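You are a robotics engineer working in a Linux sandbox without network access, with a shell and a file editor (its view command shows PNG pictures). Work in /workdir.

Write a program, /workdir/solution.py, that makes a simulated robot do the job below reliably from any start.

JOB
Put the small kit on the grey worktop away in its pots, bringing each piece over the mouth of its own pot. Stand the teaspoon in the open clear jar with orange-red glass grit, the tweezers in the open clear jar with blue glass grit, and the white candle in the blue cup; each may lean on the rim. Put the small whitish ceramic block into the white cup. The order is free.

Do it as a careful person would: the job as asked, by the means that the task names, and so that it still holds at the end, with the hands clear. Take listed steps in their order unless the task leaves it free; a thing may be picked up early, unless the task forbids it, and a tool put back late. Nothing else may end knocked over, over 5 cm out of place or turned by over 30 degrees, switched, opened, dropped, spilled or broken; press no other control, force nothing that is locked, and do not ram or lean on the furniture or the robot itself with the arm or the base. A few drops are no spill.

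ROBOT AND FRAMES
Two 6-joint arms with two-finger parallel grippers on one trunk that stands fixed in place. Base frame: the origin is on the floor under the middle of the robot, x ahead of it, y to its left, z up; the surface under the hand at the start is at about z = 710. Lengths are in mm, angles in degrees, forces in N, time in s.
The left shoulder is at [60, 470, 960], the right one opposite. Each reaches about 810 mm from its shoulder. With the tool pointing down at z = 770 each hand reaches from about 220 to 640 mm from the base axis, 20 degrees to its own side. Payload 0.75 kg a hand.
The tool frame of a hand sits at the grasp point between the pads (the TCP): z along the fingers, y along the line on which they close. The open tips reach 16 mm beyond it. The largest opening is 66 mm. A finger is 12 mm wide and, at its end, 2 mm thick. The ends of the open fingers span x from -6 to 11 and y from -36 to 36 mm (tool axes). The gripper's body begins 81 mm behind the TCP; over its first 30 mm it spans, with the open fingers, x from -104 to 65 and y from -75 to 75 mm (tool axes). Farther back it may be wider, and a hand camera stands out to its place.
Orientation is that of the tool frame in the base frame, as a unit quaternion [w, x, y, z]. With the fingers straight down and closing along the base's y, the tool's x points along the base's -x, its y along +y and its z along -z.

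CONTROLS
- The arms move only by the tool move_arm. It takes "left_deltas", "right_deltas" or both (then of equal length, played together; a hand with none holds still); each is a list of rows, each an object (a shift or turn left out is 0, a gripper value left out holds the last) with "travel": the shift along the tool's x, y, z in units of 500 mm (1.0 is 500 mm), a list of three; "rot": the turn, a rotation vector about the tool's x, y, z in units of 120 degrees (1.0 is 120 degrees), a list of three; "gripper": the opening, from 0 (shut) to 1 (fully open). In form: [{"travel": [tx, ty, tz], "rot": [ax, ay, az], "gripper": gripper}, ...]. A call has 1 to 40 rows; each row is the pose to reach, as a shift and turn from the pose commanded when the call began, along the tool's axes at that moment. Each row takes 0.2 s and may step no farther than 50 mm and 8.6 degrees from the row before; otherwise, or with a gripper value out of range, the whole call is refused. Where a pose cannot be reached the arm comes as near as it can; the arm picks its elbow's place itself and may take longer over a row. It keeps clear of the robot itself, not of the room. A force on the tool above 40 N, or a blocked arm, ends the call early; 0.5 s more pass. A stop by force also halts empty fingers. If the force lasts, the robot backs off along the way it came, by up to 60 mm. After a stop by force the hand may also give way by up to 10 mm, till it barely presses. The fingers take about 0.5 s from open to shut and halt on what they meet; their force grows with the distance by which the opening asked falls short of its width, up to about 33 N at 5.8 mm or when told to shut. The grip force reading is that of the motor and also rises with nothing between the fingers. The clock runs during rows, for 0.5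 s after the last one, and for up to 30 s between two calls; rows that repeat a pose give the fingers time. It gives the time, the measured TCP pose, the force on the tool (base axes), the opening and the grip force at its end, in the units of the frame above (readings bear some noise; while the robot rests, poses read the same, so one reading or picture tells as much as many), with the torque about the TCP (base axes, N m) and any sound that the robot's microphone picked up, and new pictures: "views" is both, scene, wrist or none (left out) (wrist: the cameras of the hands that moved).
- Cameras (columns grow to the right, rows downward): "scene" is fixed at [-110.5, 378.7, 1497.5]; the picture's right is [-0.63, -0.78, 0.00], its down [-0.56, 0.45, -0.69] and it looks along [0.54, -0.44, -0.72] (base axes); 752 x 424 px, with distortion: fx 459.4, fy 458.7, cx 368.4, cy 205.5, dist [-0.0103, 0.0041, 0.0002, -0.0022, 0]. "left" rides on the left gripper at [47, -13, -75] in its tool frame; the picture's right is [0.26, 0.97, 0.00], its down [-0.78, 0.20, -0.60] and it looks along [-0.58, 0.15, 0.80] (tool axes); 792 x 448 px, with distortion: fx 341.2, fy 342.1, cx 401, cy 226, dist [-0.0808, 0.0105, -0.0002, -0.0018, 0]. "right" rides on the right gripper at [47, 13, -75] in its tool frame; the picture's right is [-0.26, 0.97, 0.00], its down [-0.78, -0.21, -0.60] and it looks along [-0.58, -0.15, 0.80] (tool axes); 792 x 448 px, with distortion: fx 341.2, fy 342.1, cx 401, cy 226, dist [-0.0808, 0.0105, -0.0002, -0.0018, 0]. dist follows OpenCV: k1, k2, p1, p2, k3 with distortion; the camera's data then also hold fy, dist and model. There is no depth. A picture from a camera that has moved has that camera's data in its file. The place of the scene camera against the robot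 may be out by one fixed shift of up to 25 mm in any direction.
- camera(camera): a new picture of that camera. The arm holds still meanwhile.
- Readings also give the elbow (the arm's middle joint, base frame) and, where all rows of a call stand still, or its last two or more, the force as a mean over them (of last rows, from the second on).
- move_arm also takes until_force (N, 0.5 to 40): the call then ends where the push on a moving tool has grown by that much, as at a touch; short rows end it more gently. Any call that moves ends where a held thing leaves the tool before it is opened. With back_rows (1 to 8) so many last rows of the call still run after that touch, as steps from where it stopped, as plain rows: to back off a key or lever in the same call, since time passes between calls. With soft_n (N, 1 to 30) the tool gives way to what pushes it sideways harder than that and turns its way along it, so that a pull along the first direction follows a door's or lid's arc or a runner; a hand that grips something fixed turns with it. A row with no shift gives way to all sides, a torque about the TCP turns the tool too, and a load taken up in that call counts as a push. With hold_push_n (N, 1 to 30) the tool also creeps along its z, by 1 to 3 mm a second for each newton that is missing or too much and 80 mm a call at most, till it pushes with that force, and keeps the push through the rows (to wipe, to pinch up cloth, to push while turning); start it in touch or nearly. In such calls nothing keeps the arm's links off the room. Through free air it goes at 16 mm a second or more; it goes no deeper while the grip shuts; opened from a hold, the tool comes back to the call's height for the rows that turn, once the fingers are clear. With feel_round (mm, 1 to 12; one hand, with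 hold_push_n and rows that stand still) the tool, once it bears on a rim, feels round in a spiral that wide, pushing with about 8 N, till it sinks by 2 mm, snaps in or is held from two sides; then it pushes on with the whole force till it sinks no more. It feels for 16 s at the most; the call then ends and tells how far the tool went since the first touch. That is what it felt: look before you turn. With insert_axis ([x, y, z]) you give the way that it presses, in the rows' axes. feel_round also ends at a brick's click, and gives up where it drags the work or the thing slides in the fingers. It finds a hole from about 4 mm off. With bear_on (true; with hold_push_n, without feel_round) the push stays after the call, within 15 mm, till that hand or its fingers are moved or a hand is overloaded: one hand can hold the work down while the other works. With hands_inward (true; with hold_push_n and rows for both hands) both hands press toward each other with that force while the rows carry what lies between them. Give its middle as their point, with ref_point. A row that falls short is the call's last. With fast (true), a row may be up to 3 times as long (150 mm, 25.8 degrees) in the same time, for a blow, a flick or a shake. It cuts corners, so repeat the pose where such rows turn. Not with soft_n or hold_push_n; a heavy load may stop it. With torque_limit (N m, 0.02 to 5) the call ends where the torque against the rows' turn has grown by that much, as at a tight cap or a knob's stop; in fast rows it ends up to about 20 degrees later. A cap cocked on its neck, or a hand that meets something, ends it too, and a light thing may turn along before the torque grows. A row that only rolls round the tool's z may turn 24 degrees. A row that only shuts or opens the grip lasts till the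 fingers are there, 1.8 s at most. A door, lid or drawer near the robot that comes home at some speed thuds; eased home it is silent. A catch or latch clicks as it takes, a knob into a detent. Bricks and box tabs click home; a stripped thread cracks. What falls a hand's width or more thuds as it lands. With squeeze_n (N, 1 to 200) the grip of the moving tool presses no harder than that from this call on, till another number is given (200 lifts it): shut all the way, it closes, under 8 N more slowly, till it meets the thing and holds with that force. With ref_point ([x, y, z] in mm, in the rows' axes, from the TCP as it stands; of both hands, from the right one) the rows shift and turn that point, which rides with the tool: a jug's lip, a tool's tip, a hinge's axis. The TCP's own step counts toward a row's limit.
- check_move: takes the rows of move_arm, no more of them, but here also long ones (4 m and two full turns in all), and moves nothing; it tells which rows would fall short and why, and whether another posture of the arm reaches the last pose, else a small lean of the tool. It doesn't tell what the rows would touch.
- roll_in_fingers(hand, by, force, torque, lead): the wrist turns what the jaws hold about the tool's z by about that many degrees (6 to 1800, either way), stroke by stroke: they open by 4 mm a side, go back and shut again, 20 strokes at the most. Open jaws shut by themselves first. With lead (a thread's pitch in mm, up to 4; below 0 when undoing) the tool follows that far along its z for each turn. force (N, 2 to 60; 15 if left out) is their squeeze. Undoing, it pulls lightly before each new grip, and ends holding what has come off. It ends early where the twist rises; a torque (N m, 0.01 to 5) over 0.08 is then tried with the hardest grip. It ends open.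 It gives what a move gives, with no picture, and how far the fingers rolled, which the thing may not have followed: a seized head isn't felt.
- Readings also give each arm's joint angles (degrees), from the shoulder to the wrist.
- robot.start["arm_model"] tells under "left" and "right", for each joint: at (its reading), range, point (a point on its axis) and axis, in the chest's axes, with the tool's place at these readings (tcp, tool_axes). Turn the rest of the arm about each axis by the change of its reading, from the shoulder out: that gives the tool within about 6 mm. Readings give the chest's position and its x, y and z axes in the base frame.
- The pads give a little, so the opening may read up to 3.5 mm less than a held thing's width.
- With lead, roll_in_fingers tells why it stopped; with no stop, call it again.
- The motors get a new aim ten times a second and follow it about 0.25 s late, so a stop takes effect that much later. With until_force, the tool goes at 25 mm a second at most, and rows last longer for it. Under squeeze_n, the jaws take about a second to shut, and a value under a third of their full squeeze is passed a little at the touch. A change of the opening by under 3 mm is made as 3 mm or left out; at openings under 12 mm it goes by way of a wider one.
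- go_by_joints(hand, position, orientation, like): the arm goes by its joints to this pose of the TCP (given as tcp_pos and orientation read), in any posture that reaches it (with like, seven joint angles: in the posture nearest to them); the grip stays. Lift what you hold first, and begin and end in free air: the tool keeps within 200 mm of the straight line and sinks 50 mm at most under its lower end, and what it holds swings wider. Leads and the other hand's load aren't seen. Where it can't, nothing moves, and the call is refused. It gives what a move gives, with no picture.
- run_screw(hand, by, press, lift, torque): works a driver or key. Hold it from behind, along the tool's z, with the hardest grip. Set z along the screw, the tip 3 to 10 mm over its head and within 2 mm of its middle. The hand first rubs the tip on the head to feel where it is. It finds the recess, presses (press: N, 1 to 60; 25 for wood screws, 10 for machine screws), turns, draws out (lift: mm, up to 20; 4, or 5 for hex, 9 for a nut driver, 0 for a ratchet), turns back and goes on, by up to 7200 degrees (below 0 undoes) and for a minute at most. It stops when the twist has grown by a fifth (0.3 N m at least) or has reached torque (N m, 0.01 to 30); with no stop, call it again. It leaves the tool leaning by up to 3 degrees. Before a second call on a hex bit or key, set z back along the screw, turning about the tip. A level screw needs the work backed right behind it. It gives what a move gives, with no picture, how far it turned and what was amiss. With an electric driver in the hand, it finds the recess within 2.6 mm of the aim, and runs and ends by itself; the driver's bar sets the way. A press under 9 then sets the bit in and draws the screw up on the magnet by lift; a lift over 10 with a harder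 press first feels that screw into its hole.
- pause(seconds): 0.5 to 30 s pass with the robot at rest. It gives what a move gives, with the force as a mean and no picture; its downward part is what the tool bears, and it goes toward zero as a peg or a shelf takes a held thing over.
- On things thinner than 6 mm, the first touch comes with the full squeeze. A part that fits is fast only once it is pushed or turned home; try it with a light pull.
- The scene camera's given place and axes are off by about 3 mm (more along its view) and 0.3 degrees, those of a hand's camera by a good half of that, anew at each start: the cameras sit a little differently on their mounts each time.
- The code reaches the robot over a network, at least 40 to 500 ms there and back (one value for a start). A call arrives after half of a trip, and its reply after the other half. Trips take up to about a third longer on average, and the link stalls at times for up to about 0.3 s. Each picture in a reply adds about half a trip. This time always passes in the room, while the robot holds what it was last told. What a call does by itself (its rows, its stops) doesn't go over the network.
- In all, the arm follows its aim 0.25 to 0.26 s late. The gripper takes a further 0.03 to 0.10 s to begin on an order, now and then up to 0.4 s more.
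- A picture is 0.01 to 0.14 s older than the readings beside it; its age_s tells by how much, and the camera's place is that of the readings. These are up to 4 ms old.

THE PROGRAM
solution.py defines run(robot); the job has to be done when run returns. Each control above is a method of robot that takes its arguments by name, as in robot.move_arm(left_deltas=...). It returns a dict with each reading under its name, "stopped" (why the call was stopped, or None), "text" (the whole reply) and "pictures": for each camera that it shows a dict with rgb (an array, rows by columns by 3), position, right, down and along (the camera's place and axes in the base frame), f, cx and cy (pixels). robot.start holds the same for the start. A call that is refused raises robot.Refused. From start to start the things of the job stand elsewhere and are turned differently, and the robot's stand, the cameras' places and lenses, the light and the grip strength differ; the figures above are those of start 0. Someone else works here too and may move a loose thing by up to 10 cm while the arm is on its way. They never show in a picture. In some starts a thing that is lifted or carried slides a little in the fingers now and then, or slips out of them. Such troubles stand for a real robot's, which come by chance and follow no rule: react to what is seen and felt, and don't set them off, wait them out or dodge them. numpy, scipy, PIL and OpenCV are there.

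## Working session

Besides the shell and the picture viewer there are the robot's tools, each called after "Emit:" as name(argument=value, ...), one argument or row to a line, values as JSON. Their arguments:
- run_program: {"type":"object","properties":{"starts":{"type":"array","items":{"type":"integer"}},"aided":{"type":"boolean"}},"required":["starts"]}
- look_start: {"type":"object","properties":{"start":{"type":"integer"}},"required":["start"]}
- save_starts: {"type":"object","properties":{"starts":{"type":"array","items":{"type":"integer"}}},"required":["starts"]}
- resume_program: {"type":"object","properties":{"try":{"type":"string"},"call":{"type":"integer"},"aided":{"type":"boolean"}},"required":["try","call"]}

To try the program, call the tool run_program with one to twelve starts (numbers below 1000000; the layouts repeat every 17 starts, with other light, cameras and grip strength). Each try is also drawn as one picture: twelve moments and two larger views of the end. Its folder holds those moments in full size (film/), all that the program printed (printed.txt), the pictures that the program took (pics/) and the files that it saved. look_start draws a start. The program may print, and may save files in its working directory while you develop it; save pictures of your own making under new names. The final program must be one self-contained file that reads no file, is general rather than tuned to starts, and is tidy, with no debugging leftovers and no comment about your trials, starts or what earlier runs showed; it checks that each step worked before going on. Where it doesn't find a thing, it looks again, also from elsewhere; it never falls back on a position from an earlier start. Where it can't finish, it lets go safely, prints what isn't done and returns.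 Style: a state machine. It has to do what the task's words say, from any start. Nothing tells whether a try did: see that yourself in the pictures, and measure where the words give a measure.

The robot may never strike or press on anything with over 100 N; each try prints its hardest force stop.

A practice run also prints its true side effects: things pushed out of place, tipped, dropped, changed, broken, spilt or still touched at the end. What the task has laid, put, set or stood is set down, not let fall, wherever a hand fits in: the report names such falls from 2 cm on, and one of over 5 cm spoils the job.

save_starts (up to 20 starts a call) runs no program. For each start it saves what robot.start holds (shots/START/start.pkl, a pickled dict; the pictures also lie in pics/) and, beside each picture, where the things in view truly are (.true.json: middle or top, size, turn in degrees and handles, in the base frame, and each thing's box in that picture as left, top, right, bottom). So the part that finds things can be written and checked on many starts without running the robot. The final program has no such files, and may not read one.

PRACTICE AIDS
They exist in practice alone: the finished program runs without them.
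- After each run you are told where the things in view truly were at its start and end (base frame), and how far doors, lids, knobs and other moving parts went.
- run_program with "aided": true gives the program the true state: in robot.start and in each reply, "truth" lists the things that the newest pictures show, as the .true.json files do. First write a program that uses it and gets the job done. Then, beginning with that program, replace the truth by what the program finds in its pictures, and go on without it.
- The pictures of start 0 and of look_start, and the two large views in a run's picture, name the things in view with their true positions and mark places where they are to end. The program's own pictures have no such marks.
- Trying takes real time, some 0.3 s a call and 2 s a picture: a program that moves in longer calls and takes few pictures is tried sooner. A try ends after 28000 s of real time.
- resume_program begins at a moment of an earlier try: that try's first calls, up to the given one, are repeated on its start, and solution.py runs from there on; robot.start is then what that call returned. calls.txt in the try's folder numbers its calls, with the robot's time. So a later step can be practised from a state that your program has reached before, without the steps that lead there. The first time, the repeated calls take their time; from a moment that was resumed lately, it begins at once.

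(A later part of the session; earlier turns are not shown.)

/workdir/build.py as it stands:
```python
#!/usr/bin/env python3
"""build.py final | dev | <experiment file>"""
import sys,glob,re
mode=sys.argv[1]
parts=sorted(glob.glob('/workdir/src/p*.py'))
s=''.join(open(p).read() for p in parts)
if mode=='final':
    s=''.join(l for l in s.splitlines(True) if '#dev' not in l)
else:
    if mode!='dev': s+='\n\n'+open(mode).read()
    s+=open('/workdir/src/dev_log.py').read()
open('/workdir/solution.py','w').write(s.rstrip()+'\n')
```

View /workdir/view/a.png

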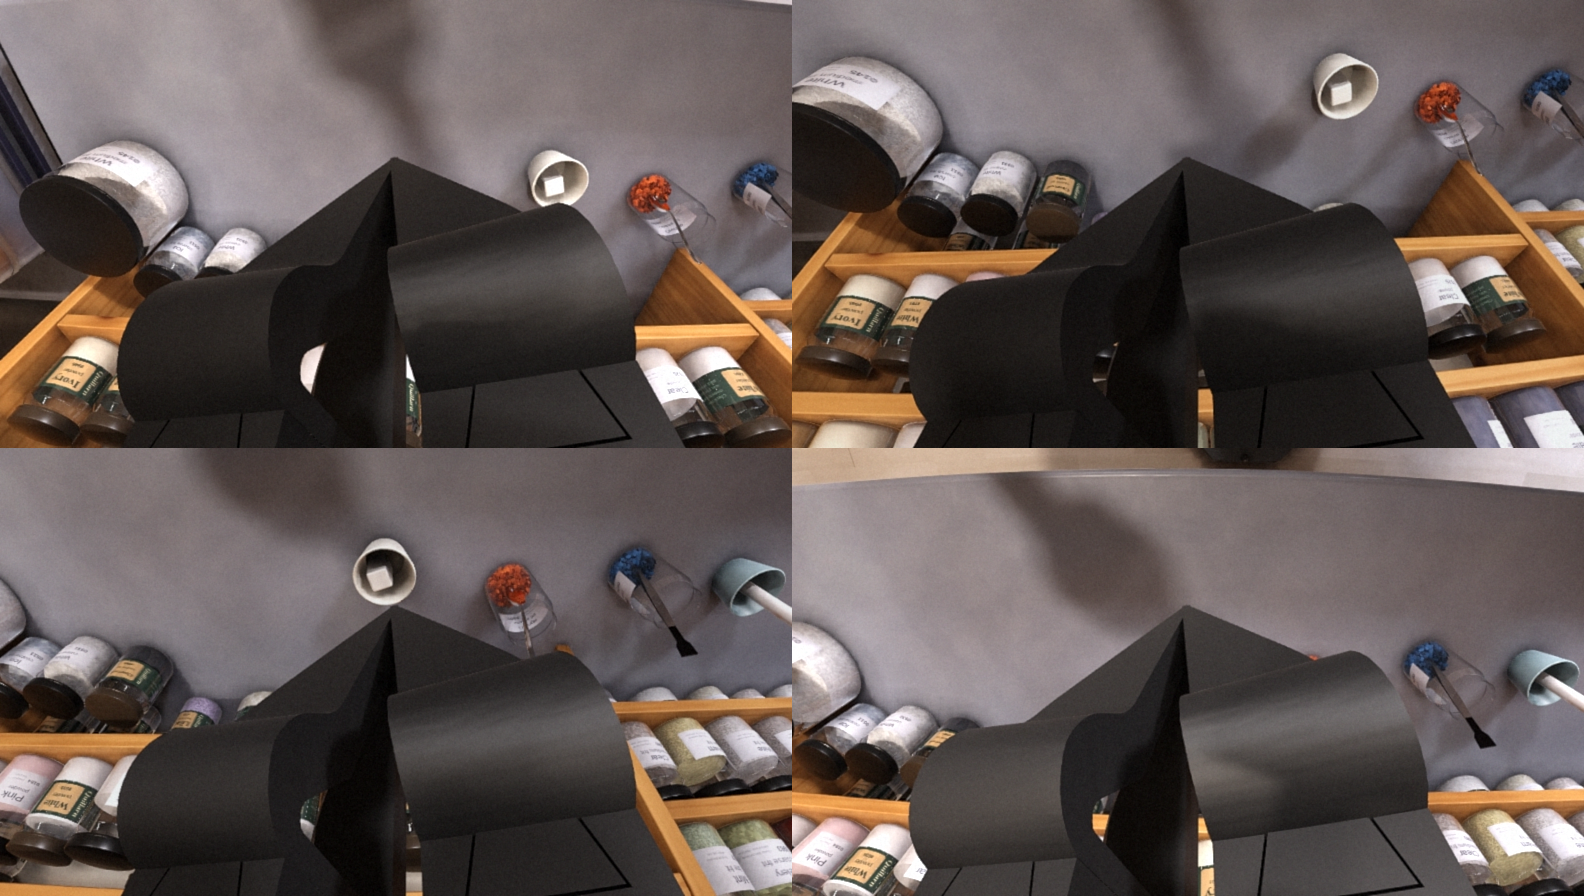

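Emit:
run_program(
  starts=[1028,1029,1030,1031,1032,1033,1034,1035],
)

```text
start 1028: the program ran to its end; ended at 814 s after 573 calls; force stops 0; side effects: none; picture: runs/026_start1028/film.png
truly, at the start (base frame, mm): teaspoon middle [340.0, 6.0, 717.0], turned -121.0 degrees; jar use orange top [463.0, 19.0, 714.0], turned -83.0 degrees; tweezers middle [339.0, 226.0, 711.0], turned -107.0 degrees; jar use blue top [425.0, 134.0, 714.0], turned 155.0 degrees; spare candle middle [303.0, 330.0, 719.0], turned -90.0 degrees; cup top [478.0, 280.0, 714.0], turned -26.0 degrees; tall kiln post middle [328.0, -201.0, 735.0], turned -130.0 degrees; mixing cup middle [478.0, -108.0, 738.0], turned 161.0 degrees; jar lid middle [655.0, 404.0, 968.0], turned -104.0 degrees; frit stock jar middle [651.0, 397.0, 1065.0], turned -89.0 degrees; jar lid middle [651.0, 318.0, 968.0], turned -98.0 degrees; frit stock jar middle [649.0, 310.0, 1065.0], turned -84.0 degrees; frit stock jar middle [655.0, 404.0, 916.0], turned -104.0 degrees; jar lid middle [651.0, 493.0, 968.0], turned -101.0 degrees; frit stock jar middle [650.0, 484.0, 1065.0], turned -91.0 degrees; frit stock jar middle [651.0, 318.0, 916.0], turned -98.0 degrees
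truly, at the end (base frame, mm): teaspoon middle [482.0, 1.0, 792.0], turned 85.0 degrees; jar use orange top [480.0, 17.0, 714.0], turned -78.0 degrees; tweezers middle [433.0, 122.0, 791.0], turned 97.0 degrees; jar use blue top [425.0, 134.0, 714.0], turned 155.0 degrees; spare candle middle [480.0, 277.0, 781.0], turned 76.0 degrees; cup top [480.0, 279.0, 714.0], turned -26.0 degrees; tall kiln post middle [479.0, -109.0, 739.0], turned 149.0 degrees; mixing cup middle [479.0, -108.0, 738.0], turned 161.0 degrees; powder stock jar middle [654.0, -333.0, 1137.0], turned -108.0 degrees; frit stock jar middle [649.0, 310.0, 1065.0], turned -84.0 degrees; jar lid middle [643.0, -293.0, 1012.0], turned -86.0 degrees; frit stock jar middle [651.0, 397.0, 1065.0], turned -89.0 degrees; powder stock jar middle [651.0, -259.0, 1137.0], turned -105.0 degrees; powder stock jar middle [654.0, -413.0, 1137.0], turned -111.0 degrees; frit stock jar middle [650.0, 324.0, 1213.0], turned -88.0 degrees; jar lid middle [654.0, -333.0, 1189.0], turned -108.0 degrees
truly, parts that move: tweezers arm turns from 0 (shut) to 4 (open) degrees: -0 at the start, -0 to -0 on the way, -0 at the end
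approach: the teaspoon may have been moved
carry: stopped (right hand): the held thing left the tool; the commanded pose is now the measured one
check: the left arm refused a move: it found no way there; nothing moved
Not confirmed by sight: the candle, let go in the blue cup.

start 1029: the program ran to its end; ended at 1116 s after 645 calls; force stops 0; side effects: none; picture: runs/026_start1029/film.png
truly, at the start (base frame, mm): teaspoon middle [262.0, -55.0, 717.0], turned -98.0 degrees; jar use orange top [448.0, -32.0, 714.0], turned -114.0 degrees; tweezers middle [298.0, 212.0, 711.0], turned 120.0 degrees; jar use blue top [412.0, 121.0, 714.0], turned -2.0 degrees; spare candle middle [303.0, 330.0, 719.0], turned -90.0 degrees; cup top [448.0, 351.0, 714.0], turned -63.0 degrees; tall kiln post middle [358.0, -333.0, 735.0], turned -25.0 degrees; mixing cup middle [384.0, -189.0, 738.0], turned -49.0 degrees; jar lid middle [650.0, 239.0, 968.0], turned -109.0 degrees; frit stock jar middle [643.0, 154.0, 1065.0], turned -104.0 degrees; frit stock jar middle [654.0, 229.0, 1065.0], turned -82.0 degrees; frit stock jar middle [649.0, 310.0, 1065.0], turned -84.0 degrees; jar lid middle [654.0, 159.0, 968.0], turned -94.0 degrees; jar lid middle [651.0, 318.0, 968.0], turned -98.0 degrees; frit stock jar middle [650.0, 239.0, 916.0], turned -109.0 degrees; frit jar middle [412.0, 121.0, 767.0], turned -2.0 degrees
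truly, at the end (base frame, mm): teaspoon middle [454.0, -41.0, 784.0], turned 129.0 degrees; jar use orange top [448.0, -32.0, 714.0], turned -114.0 degrees; tweezers middle [397.0, 115.0, 794.0], turned -158.0 degrees; jar use blue top [412.0, 120.0, 714.0], turned -2.0 degrees; spare candle middle [449.0, 349.0, 781.0], turned 117.0 degrees; cup top [449.0, 351.0, 714.0], turned -63.0 degrees; tall kiln post middle [387.0, -189.0, 739.0], turned -11.0 degrees; mixing cup middle [385.0, -188.0, 738.0], turned -49.0 degrees; frit stock jar middle [649.0, 310.0, 1065.0], turned -84.0 degrees; jar lid middle [643.0, -293.0, 1012.0], turned -86.0 degrees; jar lid middle [651.0, 397.0, 1117.0], turned -89.0 degrees; powder stock jar middle [651.0, -259.0, 1137.0], turned -105.0 degrees; frit stock jar middle [651.0, 397.0, 1065.0], turned -89.0 degrees; frit stock jar middle [650.0, 324.0, 1213.0], turned -88.0 degrees; jar lid middle [651.0, -407.0, 1012.0], turned -92.0 degrees; frit stock jar middle [650.0, 411.0, 1213.0], turned -103.0 degrees
truly, parts that move: tweezers arm turns from 0 (shut) to 4 (open) degrees: -0 at the start, -0 to 0.1 on the way, -0 at the end
approach: the tweezers may have been moved
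lift: stopped in row 12 (left hand): the held thing left the tool; the commanded pose is now the measured one
approach: the tweezers may have been moved
approach: the teaspoon may have been moved
approach: the teaspoon may have been moved
approach: the blue cup may have been moved
Not confirmed by sight: the teaspoon, let go in the jar with orange-red grit.

start 1030: the program ran to its end; ended at 846 s after 518 calls; force stops 0; side effects: none; picture: runs/026_start1030/film.png
truly, at the start (base frame, mm): teaspoon middle [275.0, 42.0, 717.0], turned -77.0 degrees; jar use orange top [457.0, -34.0, 714.0], turned -164.0 degrees; tweezers middle [344.0, 175.0, 711.0], turned -102.0 degrees; jar use blue top [445.0, 93.0, 714.0], turned -127.0 degrees; spare candle middle [303.0, 330.0, 719.0], turned -90.0 degrees; cup top [462.0, 325.0, 714.0], turned -95.0 degrees; tall kiln post middle [482.0, -223.0, 735.0], turned -39.0 degrees; mixing cup middle [352.0, -156.0, 738.0], turned -135.0 degrees; frit stock jar middle [649.0, 310.0, 1065.0], turned -84.0 degrees; frit stock jar middle [654.0, 229.0, 1065.0], turned -82.0 degrees; jar lid middle [649.0, 310.0, 1117.0], turned -84.0 degrees; jar lid middle [654.0, 229.0, 1117.0], turned -82.0 degrees; frit stock jar middle [643.0, 154.0, 1065.0], turned -104.0 degrees; jar lid middle [650.0, 239.0, 968.0], turned -109.0 degrees; jar lid middle [651.0, 318.0, 968.0], turned -98.0 degrees; jar lid middle [643.0, 154.0, 1117.0], turned -104.0 degrees
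truly, at the end (base frame, mm): teaspoon middle [469.0, -31.0, 786.0], turned -152.0 degrees; jar use orange top [457.0, -34.0, 714.0], turned -164.0 degrees; tweezers middle [456.0, 81.0, 792.0], turned 136.0 degrees; jar use blue top [445.0, 93.0, 714.0], turned -127.0 degrees; spare candle middle [467.0, 325.0, 781.0], turned 104.0 degrees; cup top [464.0, 325.0, 714.0], turned -95.0 degrees; tall kiln post middle [357.0, -154.0, 739.0], turned -30.0 degrees; mixing cup middle [353.0, -155.0, 738.0], turned -134.0 degrees; jar lid middle [649.0, 310.0, 1117.0], turned -84.0 degrees; frit stock jar middle [649.0, 310.0, 1065.0], turned -84.0 degrees; jar lid middle [651.0, 397.0, 1117.0], turned -89.0 degrees; frit stock jar middle [651.0, 397.0, 1065.0], turned -89.0 degrees; frit stock jar middle [650.0, 324.0, 1213.0], turned -88.0 degrees; jar lid middle [643.0, -293.0, 1012.0], turned -86.0 degrees; frit stock jar middle [650.0, 411.0, 1213.0], turned -103.0 degrees; jar lid middle [654.0, 229.0, 1117.0], turned -82.0 degrees
truly, parts that move: tweezers arm turns from 0 (shut) to 4 (open) degrees: -0 at the start, -0 to -0 on the way, -0 at the end
approach: the block may have been moved
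approach: the white cup may have been moved
carry: stopped (left hand): the held thing left the tool; the commanded pose is now the measured one

start 1031: the program ran to its end; ended at 539 s after 378 calls; force stops 0; side effects: none; picture: runs/026_start1031/film.png
truly, at the start (base frame, mm): teaspoon middle [347.0, 41.0, 717.0], turned 79.0 degrees; jar use orange top [485.0, -13.0, 714.0], turned 69.0 degrees; tweezers middle [526.0, 352.0, 711.0], turned 3.0 degrees; spare candle middle [353.0, 330.0, 719.0], turned -90.0 degrees; cup top [503.0, 273.0, 714.0], turned 154.0 degrees; tall kiln post middle [369.0, -250.0, 735.0], turned -140.0 degrees; mixing cup middle [495.0, -144.0, 738.0], turned 53.0 degrees; mixing cup middle [503.0, 273.0, 738.0], turned 154.0 degrees; frit stock jar middle [693.0, 154.0, 1065.0], turned -104.0 degrees; frit jar middle [514.0, 91.0, 767.0], turned -133.0 degrees; frit stock jar middle [704.0, 229.0, 1065.0], turned -82.0 degrees; jar lid middle [700.0, 239.0, 968.0], turned -109.0 degrees; jar lid middle [693.0, 154.0, 1117.0], turned -104.0 degrees; frit stock jar middle [699.0, 310.0, 1065.0], turned -84.0 degrees; jar lid middle [704.0, 159.0, 968.0], turned -94.0 degrees; jar lid middle [699.0, 310.0, 1117.0], turned -84.0 degrees
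truly, at the end (base frame, mm): teaspoon middle [471.0, -17.0, 785.0], turned 4.0 degrees; jar use orange top [485.0, -13.0, 714.0], turned 69.0 degrees; tweezers middle [526.0, 101.0, 792.0], turned -129.0 degrees; jar use blue top [514.0, 91.0, 714.0], turned -134.0 degrees; spare candle middle [507.0, 275.0, 781.0], turned 110.0 degrees; cup top [505.0, 272.0, 714.0], turned 154.0 degrees; tall kiln post middle [498.0, -143.0, 739.0], turned 140.0 degrees; mixing cup middle [495.0, -144.0, 738.0], turned 53.0 degrees; powder stock jar middle [704.0, -333.0, 1137.0], turned -108.0 degrees; jar lid middle [693.0, -293.0, 1012.0], turned -86.0 degrees; powder stock jar middle [701.0, -259.0, 1137.0], turned -105.0 degrees; jar lid middle [699.0, 310.0, 1117.0], turned -84.0 degrees; frit stock jar middle [699.0, 310.0, 1065.0], turned -84.0 degrees; jar lid middle [701.0, -407.0, 1012.0], turned -92.0 degrees; frit stock jar middle [701.0, 397.0, 1065.0], turned -89.0 degrees; frit stock jar middle [700.0, 325.0, 1213.0], turned -88.0 degrees
truly, parts that move: tweezers arm turns from 0 (shut) to 4 (open) degrees: -0 at the start, -0 to -0 on the way, -0 at the end
approach: the candle may have been moved

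start 1032: the program ran to its end; ended at 621 s after 419 calls; force stops 0; side effects: none; picture: runs/026_start1032/film.png
truly, at the start (base frame, mm): teaspoon middle [371.0, -252.0, 717.0], turned -65.0 degrees; jar use orange top [524.0, -77.0, 714.0], turned -16.0 degrees; tweezers middle [306.0, 82.0, 711.0], turned -105.0 degrees; jar use blue top [428.0, -15.0, 714.0], turned 18.0 degrees; spare candle middle [353.0, 280.0, 719.0], turned -90.0 degrees; cup top [520.0, 297.0, 714.0], turned 82.0 degrees; tall kiln post middle [499.0, -201.0, 735.0], turned -82.0 degrees; mixing cup middle [527.0, -287.0, 738.0], turned -101.0 degrees; frit jar middle [524.0, -77.0, 767.0], turned -16.0 degrees; frit jar middle [428.0, -15.0, 767.0], turned 18.0 degrees; jar lid middle [698.0, -197.0, 1012.0], turned -96.0 degrees; powder stock jar middle [698.0, -197.0, 960.0], turned -96.0 degrees; jar lid middle [695.0, -271.0, 1012.0], turned -89.0 degrees; powder stock jar middle [695.0, -271.0, 960.0], turned -89.0 degrees; jar lid middle [705.0, -110.0, 1012.0], turned -82.0 degrees; powder stock jar middle [705.0, -110.0, 960.0], turned -82.0 degrees
truly, at the end (base frame, mm): teaspoon middle [526.0, -66.0, 786.0], turned -98.0 degrees; jar use orange top [524.0, -77.0, 714.0], turned -16.0 degrees; tweezers middle [418.0, -25.0, 792.0], turned 40.0 degrees; jar use blue top [428.0, -15.0, 714.0], turned 18.0 degrees; spare candle middle [524.0, 298.0, 781.0], turned 118.0 degrees; cup top [522.0, 296.0, 714.0], turned 82.0 degrees; tall kiln post middle [531.0, -295.0, 739.0], turned -95.0 degrees; mixing cup middle [529.0, -288.0, 738.0], turned -101.0 degrees; frit stock jar middle [701.0, 347.0, 1065.0], turned -89.0 degrees; jar lid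 middle [699.0, 260.0, 1117.0], turned -84.0 degrees; frit stock jar middle [700.0, 361.0, 1213.0], turned -103.0 degrees; frit stock jar middle [699.0, 260.0, 1065.0], turned -84.0 degrees; frit stock jar middle [700.0, 275.0, 1213.0], turned -88.0 degrees; frit stock jar middle [700.0, 434.0, 1065.0], turned -91.0 degrees; jar lid middle [693.0, -343.0, 1012.0], turned -86.0 degrees; powder stock jar middle [701.0, -309.0, 1137.0], turned -105.0 degrees
truly, parts that move: tweezers arm turns from 0 (shut) to 4 (open) degrees: -0 at the start, -0 to -0 on the way, -0 at the end
approach: the blue cup may have been moved
approach: the blue cup may have been moved

start 1033: the program ran to its end; ended at 1069 s after 671 calls; force stops 0; side effects: none; picture: runs/026_start1033/film.png
truly, at the start (base frame, mm): teaspoon middle [386.0, -189.0, 717.0], turned 141.0 degrees; jar use orange top [518.0, 7.0, 714.0], turned 78.0 degrees; tweezers middle [376.0, 145.0, 711.0], turned 157.0 degrees; jar use blue top [498.0, 106.0, 714.0], turned -163.0 degrees; spare candle middle [353.0, 330.0, 719.0], turned -90.0 degrees; cup top [522.0, 320.0, 714.0], turned 166.0 degrees; tall kiln post middle [451.0, -331.0, 735.0], turned -54.0 degrees; mixing cup middle [402.0, -48.0, 738.0], turned 23.0 degrees; frit jar middle [518.0, 7.0, 767.0], turned 78.0 degrees; frit stock jar middle [704.0, 229.0, 1065.0], turned -82.0 degrees; frit stock jar middle [693.0, 154.0, 1065.0], turned -104.0 degrees; frit stock jar middle [699.0, 310.0, 1065.0], turned -84.0 degrees; jar lid middle [700.0, 239.0, 968.0], turned -109.0 degrees; tweezers arm middle [365.0, 150.0, 715.0], turned to -0.0 degrees (shut 0.0, open 4.0); frit jar middle [498.0, 106.0, 767.0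], turned -163.0 degrees; jar lid middle [701.0, 318.0, 968.0], turned -98.0 degrees
truly, at the end (base frame, mm): teaspoon middle [507.0, 8.0, 787.0], turned 5.0 degrees; jar use orange top [518.0, 7.0, 714.0], turned 78.0 degrees; tweezers middle [488.0, 115.0, 797.0], turned 137.0 degrees; jar use blue top [498.0, 106.0, 714.0], turned -163.0 degrees; spare candle middle [524.0, 318.0, 781.0], turned 117.0 degrees; tall kiln post middle [451.0, -331.0, 735.0], turned -54.0 degrees; mixing cup middle [402.0, -48.0, 738.0], turned 23.0 degrees; frit stock jar middle [699.0, 310.0, 1065.0], turned -84.0 degrees; powder stock jar middle [704.0, -333.0, 1137.0], turned -108.0 degrees; frit stock jar middle [701.0, 397.0, 1065.0], turned -89.0 degrees; frit stock jar middle [700.0, 325.0, 1213.0], turned -88.0 degrees; powder stock jar middle [701.0, -259.0, 1137.0], turned -105.0 degrees; powder stock jar middle [704.0, -413.0, 1137.0], turned -111.0 degrees; tweezers arm middle [483.0, 117.0, 808.0], turned to -0.0 degrees (shut 0.0, open 4.0); frit stock jar middle [700.0, 411.0, 1213.0], turned -103.0 degrees; powder stock jar middle [695.0, -487.0, 1137.0], turned -117.0 degrees
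truly, parts that move: tweezers arm turns from 0 (shut) to 4 (open) degrees: -0 at the start, -0 to 0.1 on the way, -0 at the end
approach: the block may have been moved
approach: the block may have been moved
approach: the block may have been moved
approach: the block may have been moved
approach: the block may have been moved
approach: the block may have been moved
approach: the block may have been moved
approach: the block may have been moved
approach: the block may have been moved
Not done: putting the block into the white cup.

start 1034: the program ran to its end; ended at 698 s after 427 calls; force stops 0; side effects: none; picture: runs/026_start1034/film.png
truly, at the start (base frame, mm): teaspoon middle [363.0, -119.0, 717.0], turned 104.0 degrees; jar use orange top [490.0, -80.0, 714.0], turned -149.0 degrees; tweezers middle [520.0, 191.0, 711.0], turned -5.0 degrees; jar use blue top [426.0, 109.0, 714.0], turned 36.0 degrees; spare candle middle [303.0, 330.0, 719.0], turned -90.0 degrees; cup top [483.0, 269.0, 714.0], turned -177.0 degrees; tall kiln post middle [343.0, -298.0, 735.0], turned -123.0 degrees; mixing cup middle [458.0, -235.0, 738.0], turned -153.0 degrees; frit jar middle [426.0, 109.0, 767.0], turned 36.0 degrees; mixing cup middle [483.0, 269.0, 738.0], turned -177.0 degrees; frit stock jar middle [654.0, 159.0, 916.0], turned -94.0 degrees; tweezers arm middle [533.0, 190.0, 715.0], turned to -0.0 degrees (shut 0.0, open 4.0); frit stock jar middle [650.0, 239.0, 916.0], turned -109.0 degrees; powder stock jar middle [656.0, 29.0, 960.0], turned -95.0 degrees; jar lid middle [656.0, 29.0, 1012.0], turned -95.0 degrees; frit stock jar middle [651.0, 318.0, 916.0], turned -98.0 degrees
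truly, at the end (base frame, mm): teaspoon middle [502.0, -74.0, 789.0], turned -144.0 degrees; jar use orange top [490.0, -80.0, 714.0], turned -149.0 degrees; tweezers middle [421.0, 95.0, 792.0], turned 62.0 degrees; jar use blue top [426.0, 109.0, 714.0], turned 36.0 degrees; spare candle middle [487.0, 269.0, 781.0], turned 79.0 degrees; cup top [484.0, 268.0, 714.0], turned -177.0 degrees; tall kiln post middle [462.0, -235.0, 739.0], turned -60.0 degrees; mixing cup middle [459.0, -235.0, 738.0], turned -153.0 degrees; powder stock jar middle [654.0, -333.0, 1137.0], turned -108.0 degrees; frit stock jar middle [649.0, 310.0, 1065.0], turned -84.0 degrees; jar lid middle [643.0, -293.0, 1012.0], turned -86.0 degrees; powder stock jar middle [651.0, -259.0, 1137.0], turned -105.0 degrees; powder stock jar middle [654.0, -413.0, 1137.0], turned -111.0 degrees; frit stock jar middle [651.0, 397.0, 1065.0], turned -89.0 degrees; jar lid middle [654.0, -333.0, 1189.0], turned -108.0 degrees; jar lid middle [654.0, -413.0, 1189.0], turned -111.0 degrees
truly, parts that move: tweezers arm turns from 0 (shut) to 4 (open) degrees: -0 at the start, -0 to 0.1 on the way, -0 at the end
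approach: the teaspoon may have been moved

start 1035: the program ran to its end; ended at 596 s after 411 calls; force stops 0; side effects: none; picture: runs/026_start1035/film.png
truly, at the start (base frame, mm): teaspoon middle [367.0, 13.0, 717.0], turned -116.0 degrees; jar use orange top [472.0, -85.0, 714.0], turned -148.0 degrees; tweezers middle [290.0, 285.0, 711.0], turned -173.0 degrees; jar use blue top [362.0, 194.0, 714.0], turned 32.0 degrees; spare candle middle [303.0, 330.0, 719.0], turned -90.0 degrees; cup top [488.0, 204.0, 714.0], turned -162.0 degrees; tall kiln post middle [277.0, -322.0, 735.0], turned 6.0 degrees; mixing cup middle [438.0, -223.0, 738.0], turned 11.0 degrees; frit jar middle [362.0, 194.0, 767.0], turned 32.0 degrees; frit stock jar middle [654.0, 229.0, 1065.0], turned -82.0 degrees; frit stock jar middle [643.0, 154.0, 1065.0], turned -104.0 degrees; frit stock jar middle [649.0, 310.0, 1065.0], turned -84.0 degrees; jar lid middle [650.0, 239.0, 968.0], turned -109.0 degrees; jar lid middle [651.0, 318.0, 968.0], turned -98.0 degrees; jar lid middle [654.0, 159.0, 968.0], turned -94.0 degrees; frit stock jar middle [650.0, 239.0, 916.0], turned -109.0 degrees
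truly, at the end (base frame, mm): teaspoon middle [466.0, -94.0, 785.0], turned -1.0 degrees; jar use orange top [472.0, -85.0, 714.0], turned -148.0 degrees; tweezers middle [371.0, 183.0, 792.0], turned 135.0 degrees; jar use blue top [362.0, 194.0, 714.0], turned 32.0 degrees; spare candle middle [490.0, 197.0, 781.0], turned -12.0 degrees; cup top [489.0, 203.0, 714.0], turned -162.0 degrees; tall kiln post middle [442.0, -222.0, 739.0], turned -61.0 degrees; mixing cup middle [439.0, -222.0, 738.0], turned 11.0 degrees; frit stock jar middle [649.0, 310.0, 1065.0], turned -84.0 degrees; frit stock jar middle [651.0, 397.0, 1065.0], turned -89.0 degrees; powder stock jar middle [654.0, -333.0, 1137.0], turned -108.0 degrees; jar lid middle [643.0, -293.0, 1012.0], turned -86.0 degrees; powder stock jar middle [651.0, -259.0, 1137.0], turned -105.0 degrees; powder stock jar middle [654.0, -413.0, 1137.0], turned -111.0 degrees; frit stock jar middle [654.0, 229.0, 1065.0], turned -82.0 degrees; jar lid middle [654.0, -333.0, 1189.0], turned -108.0 degrees
truly, parts that move: tweezers arm turns from 0 (shut) to 4 (open) degrees: -0 at the start, -0 to 0.1 on the way, -0 at the end
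```

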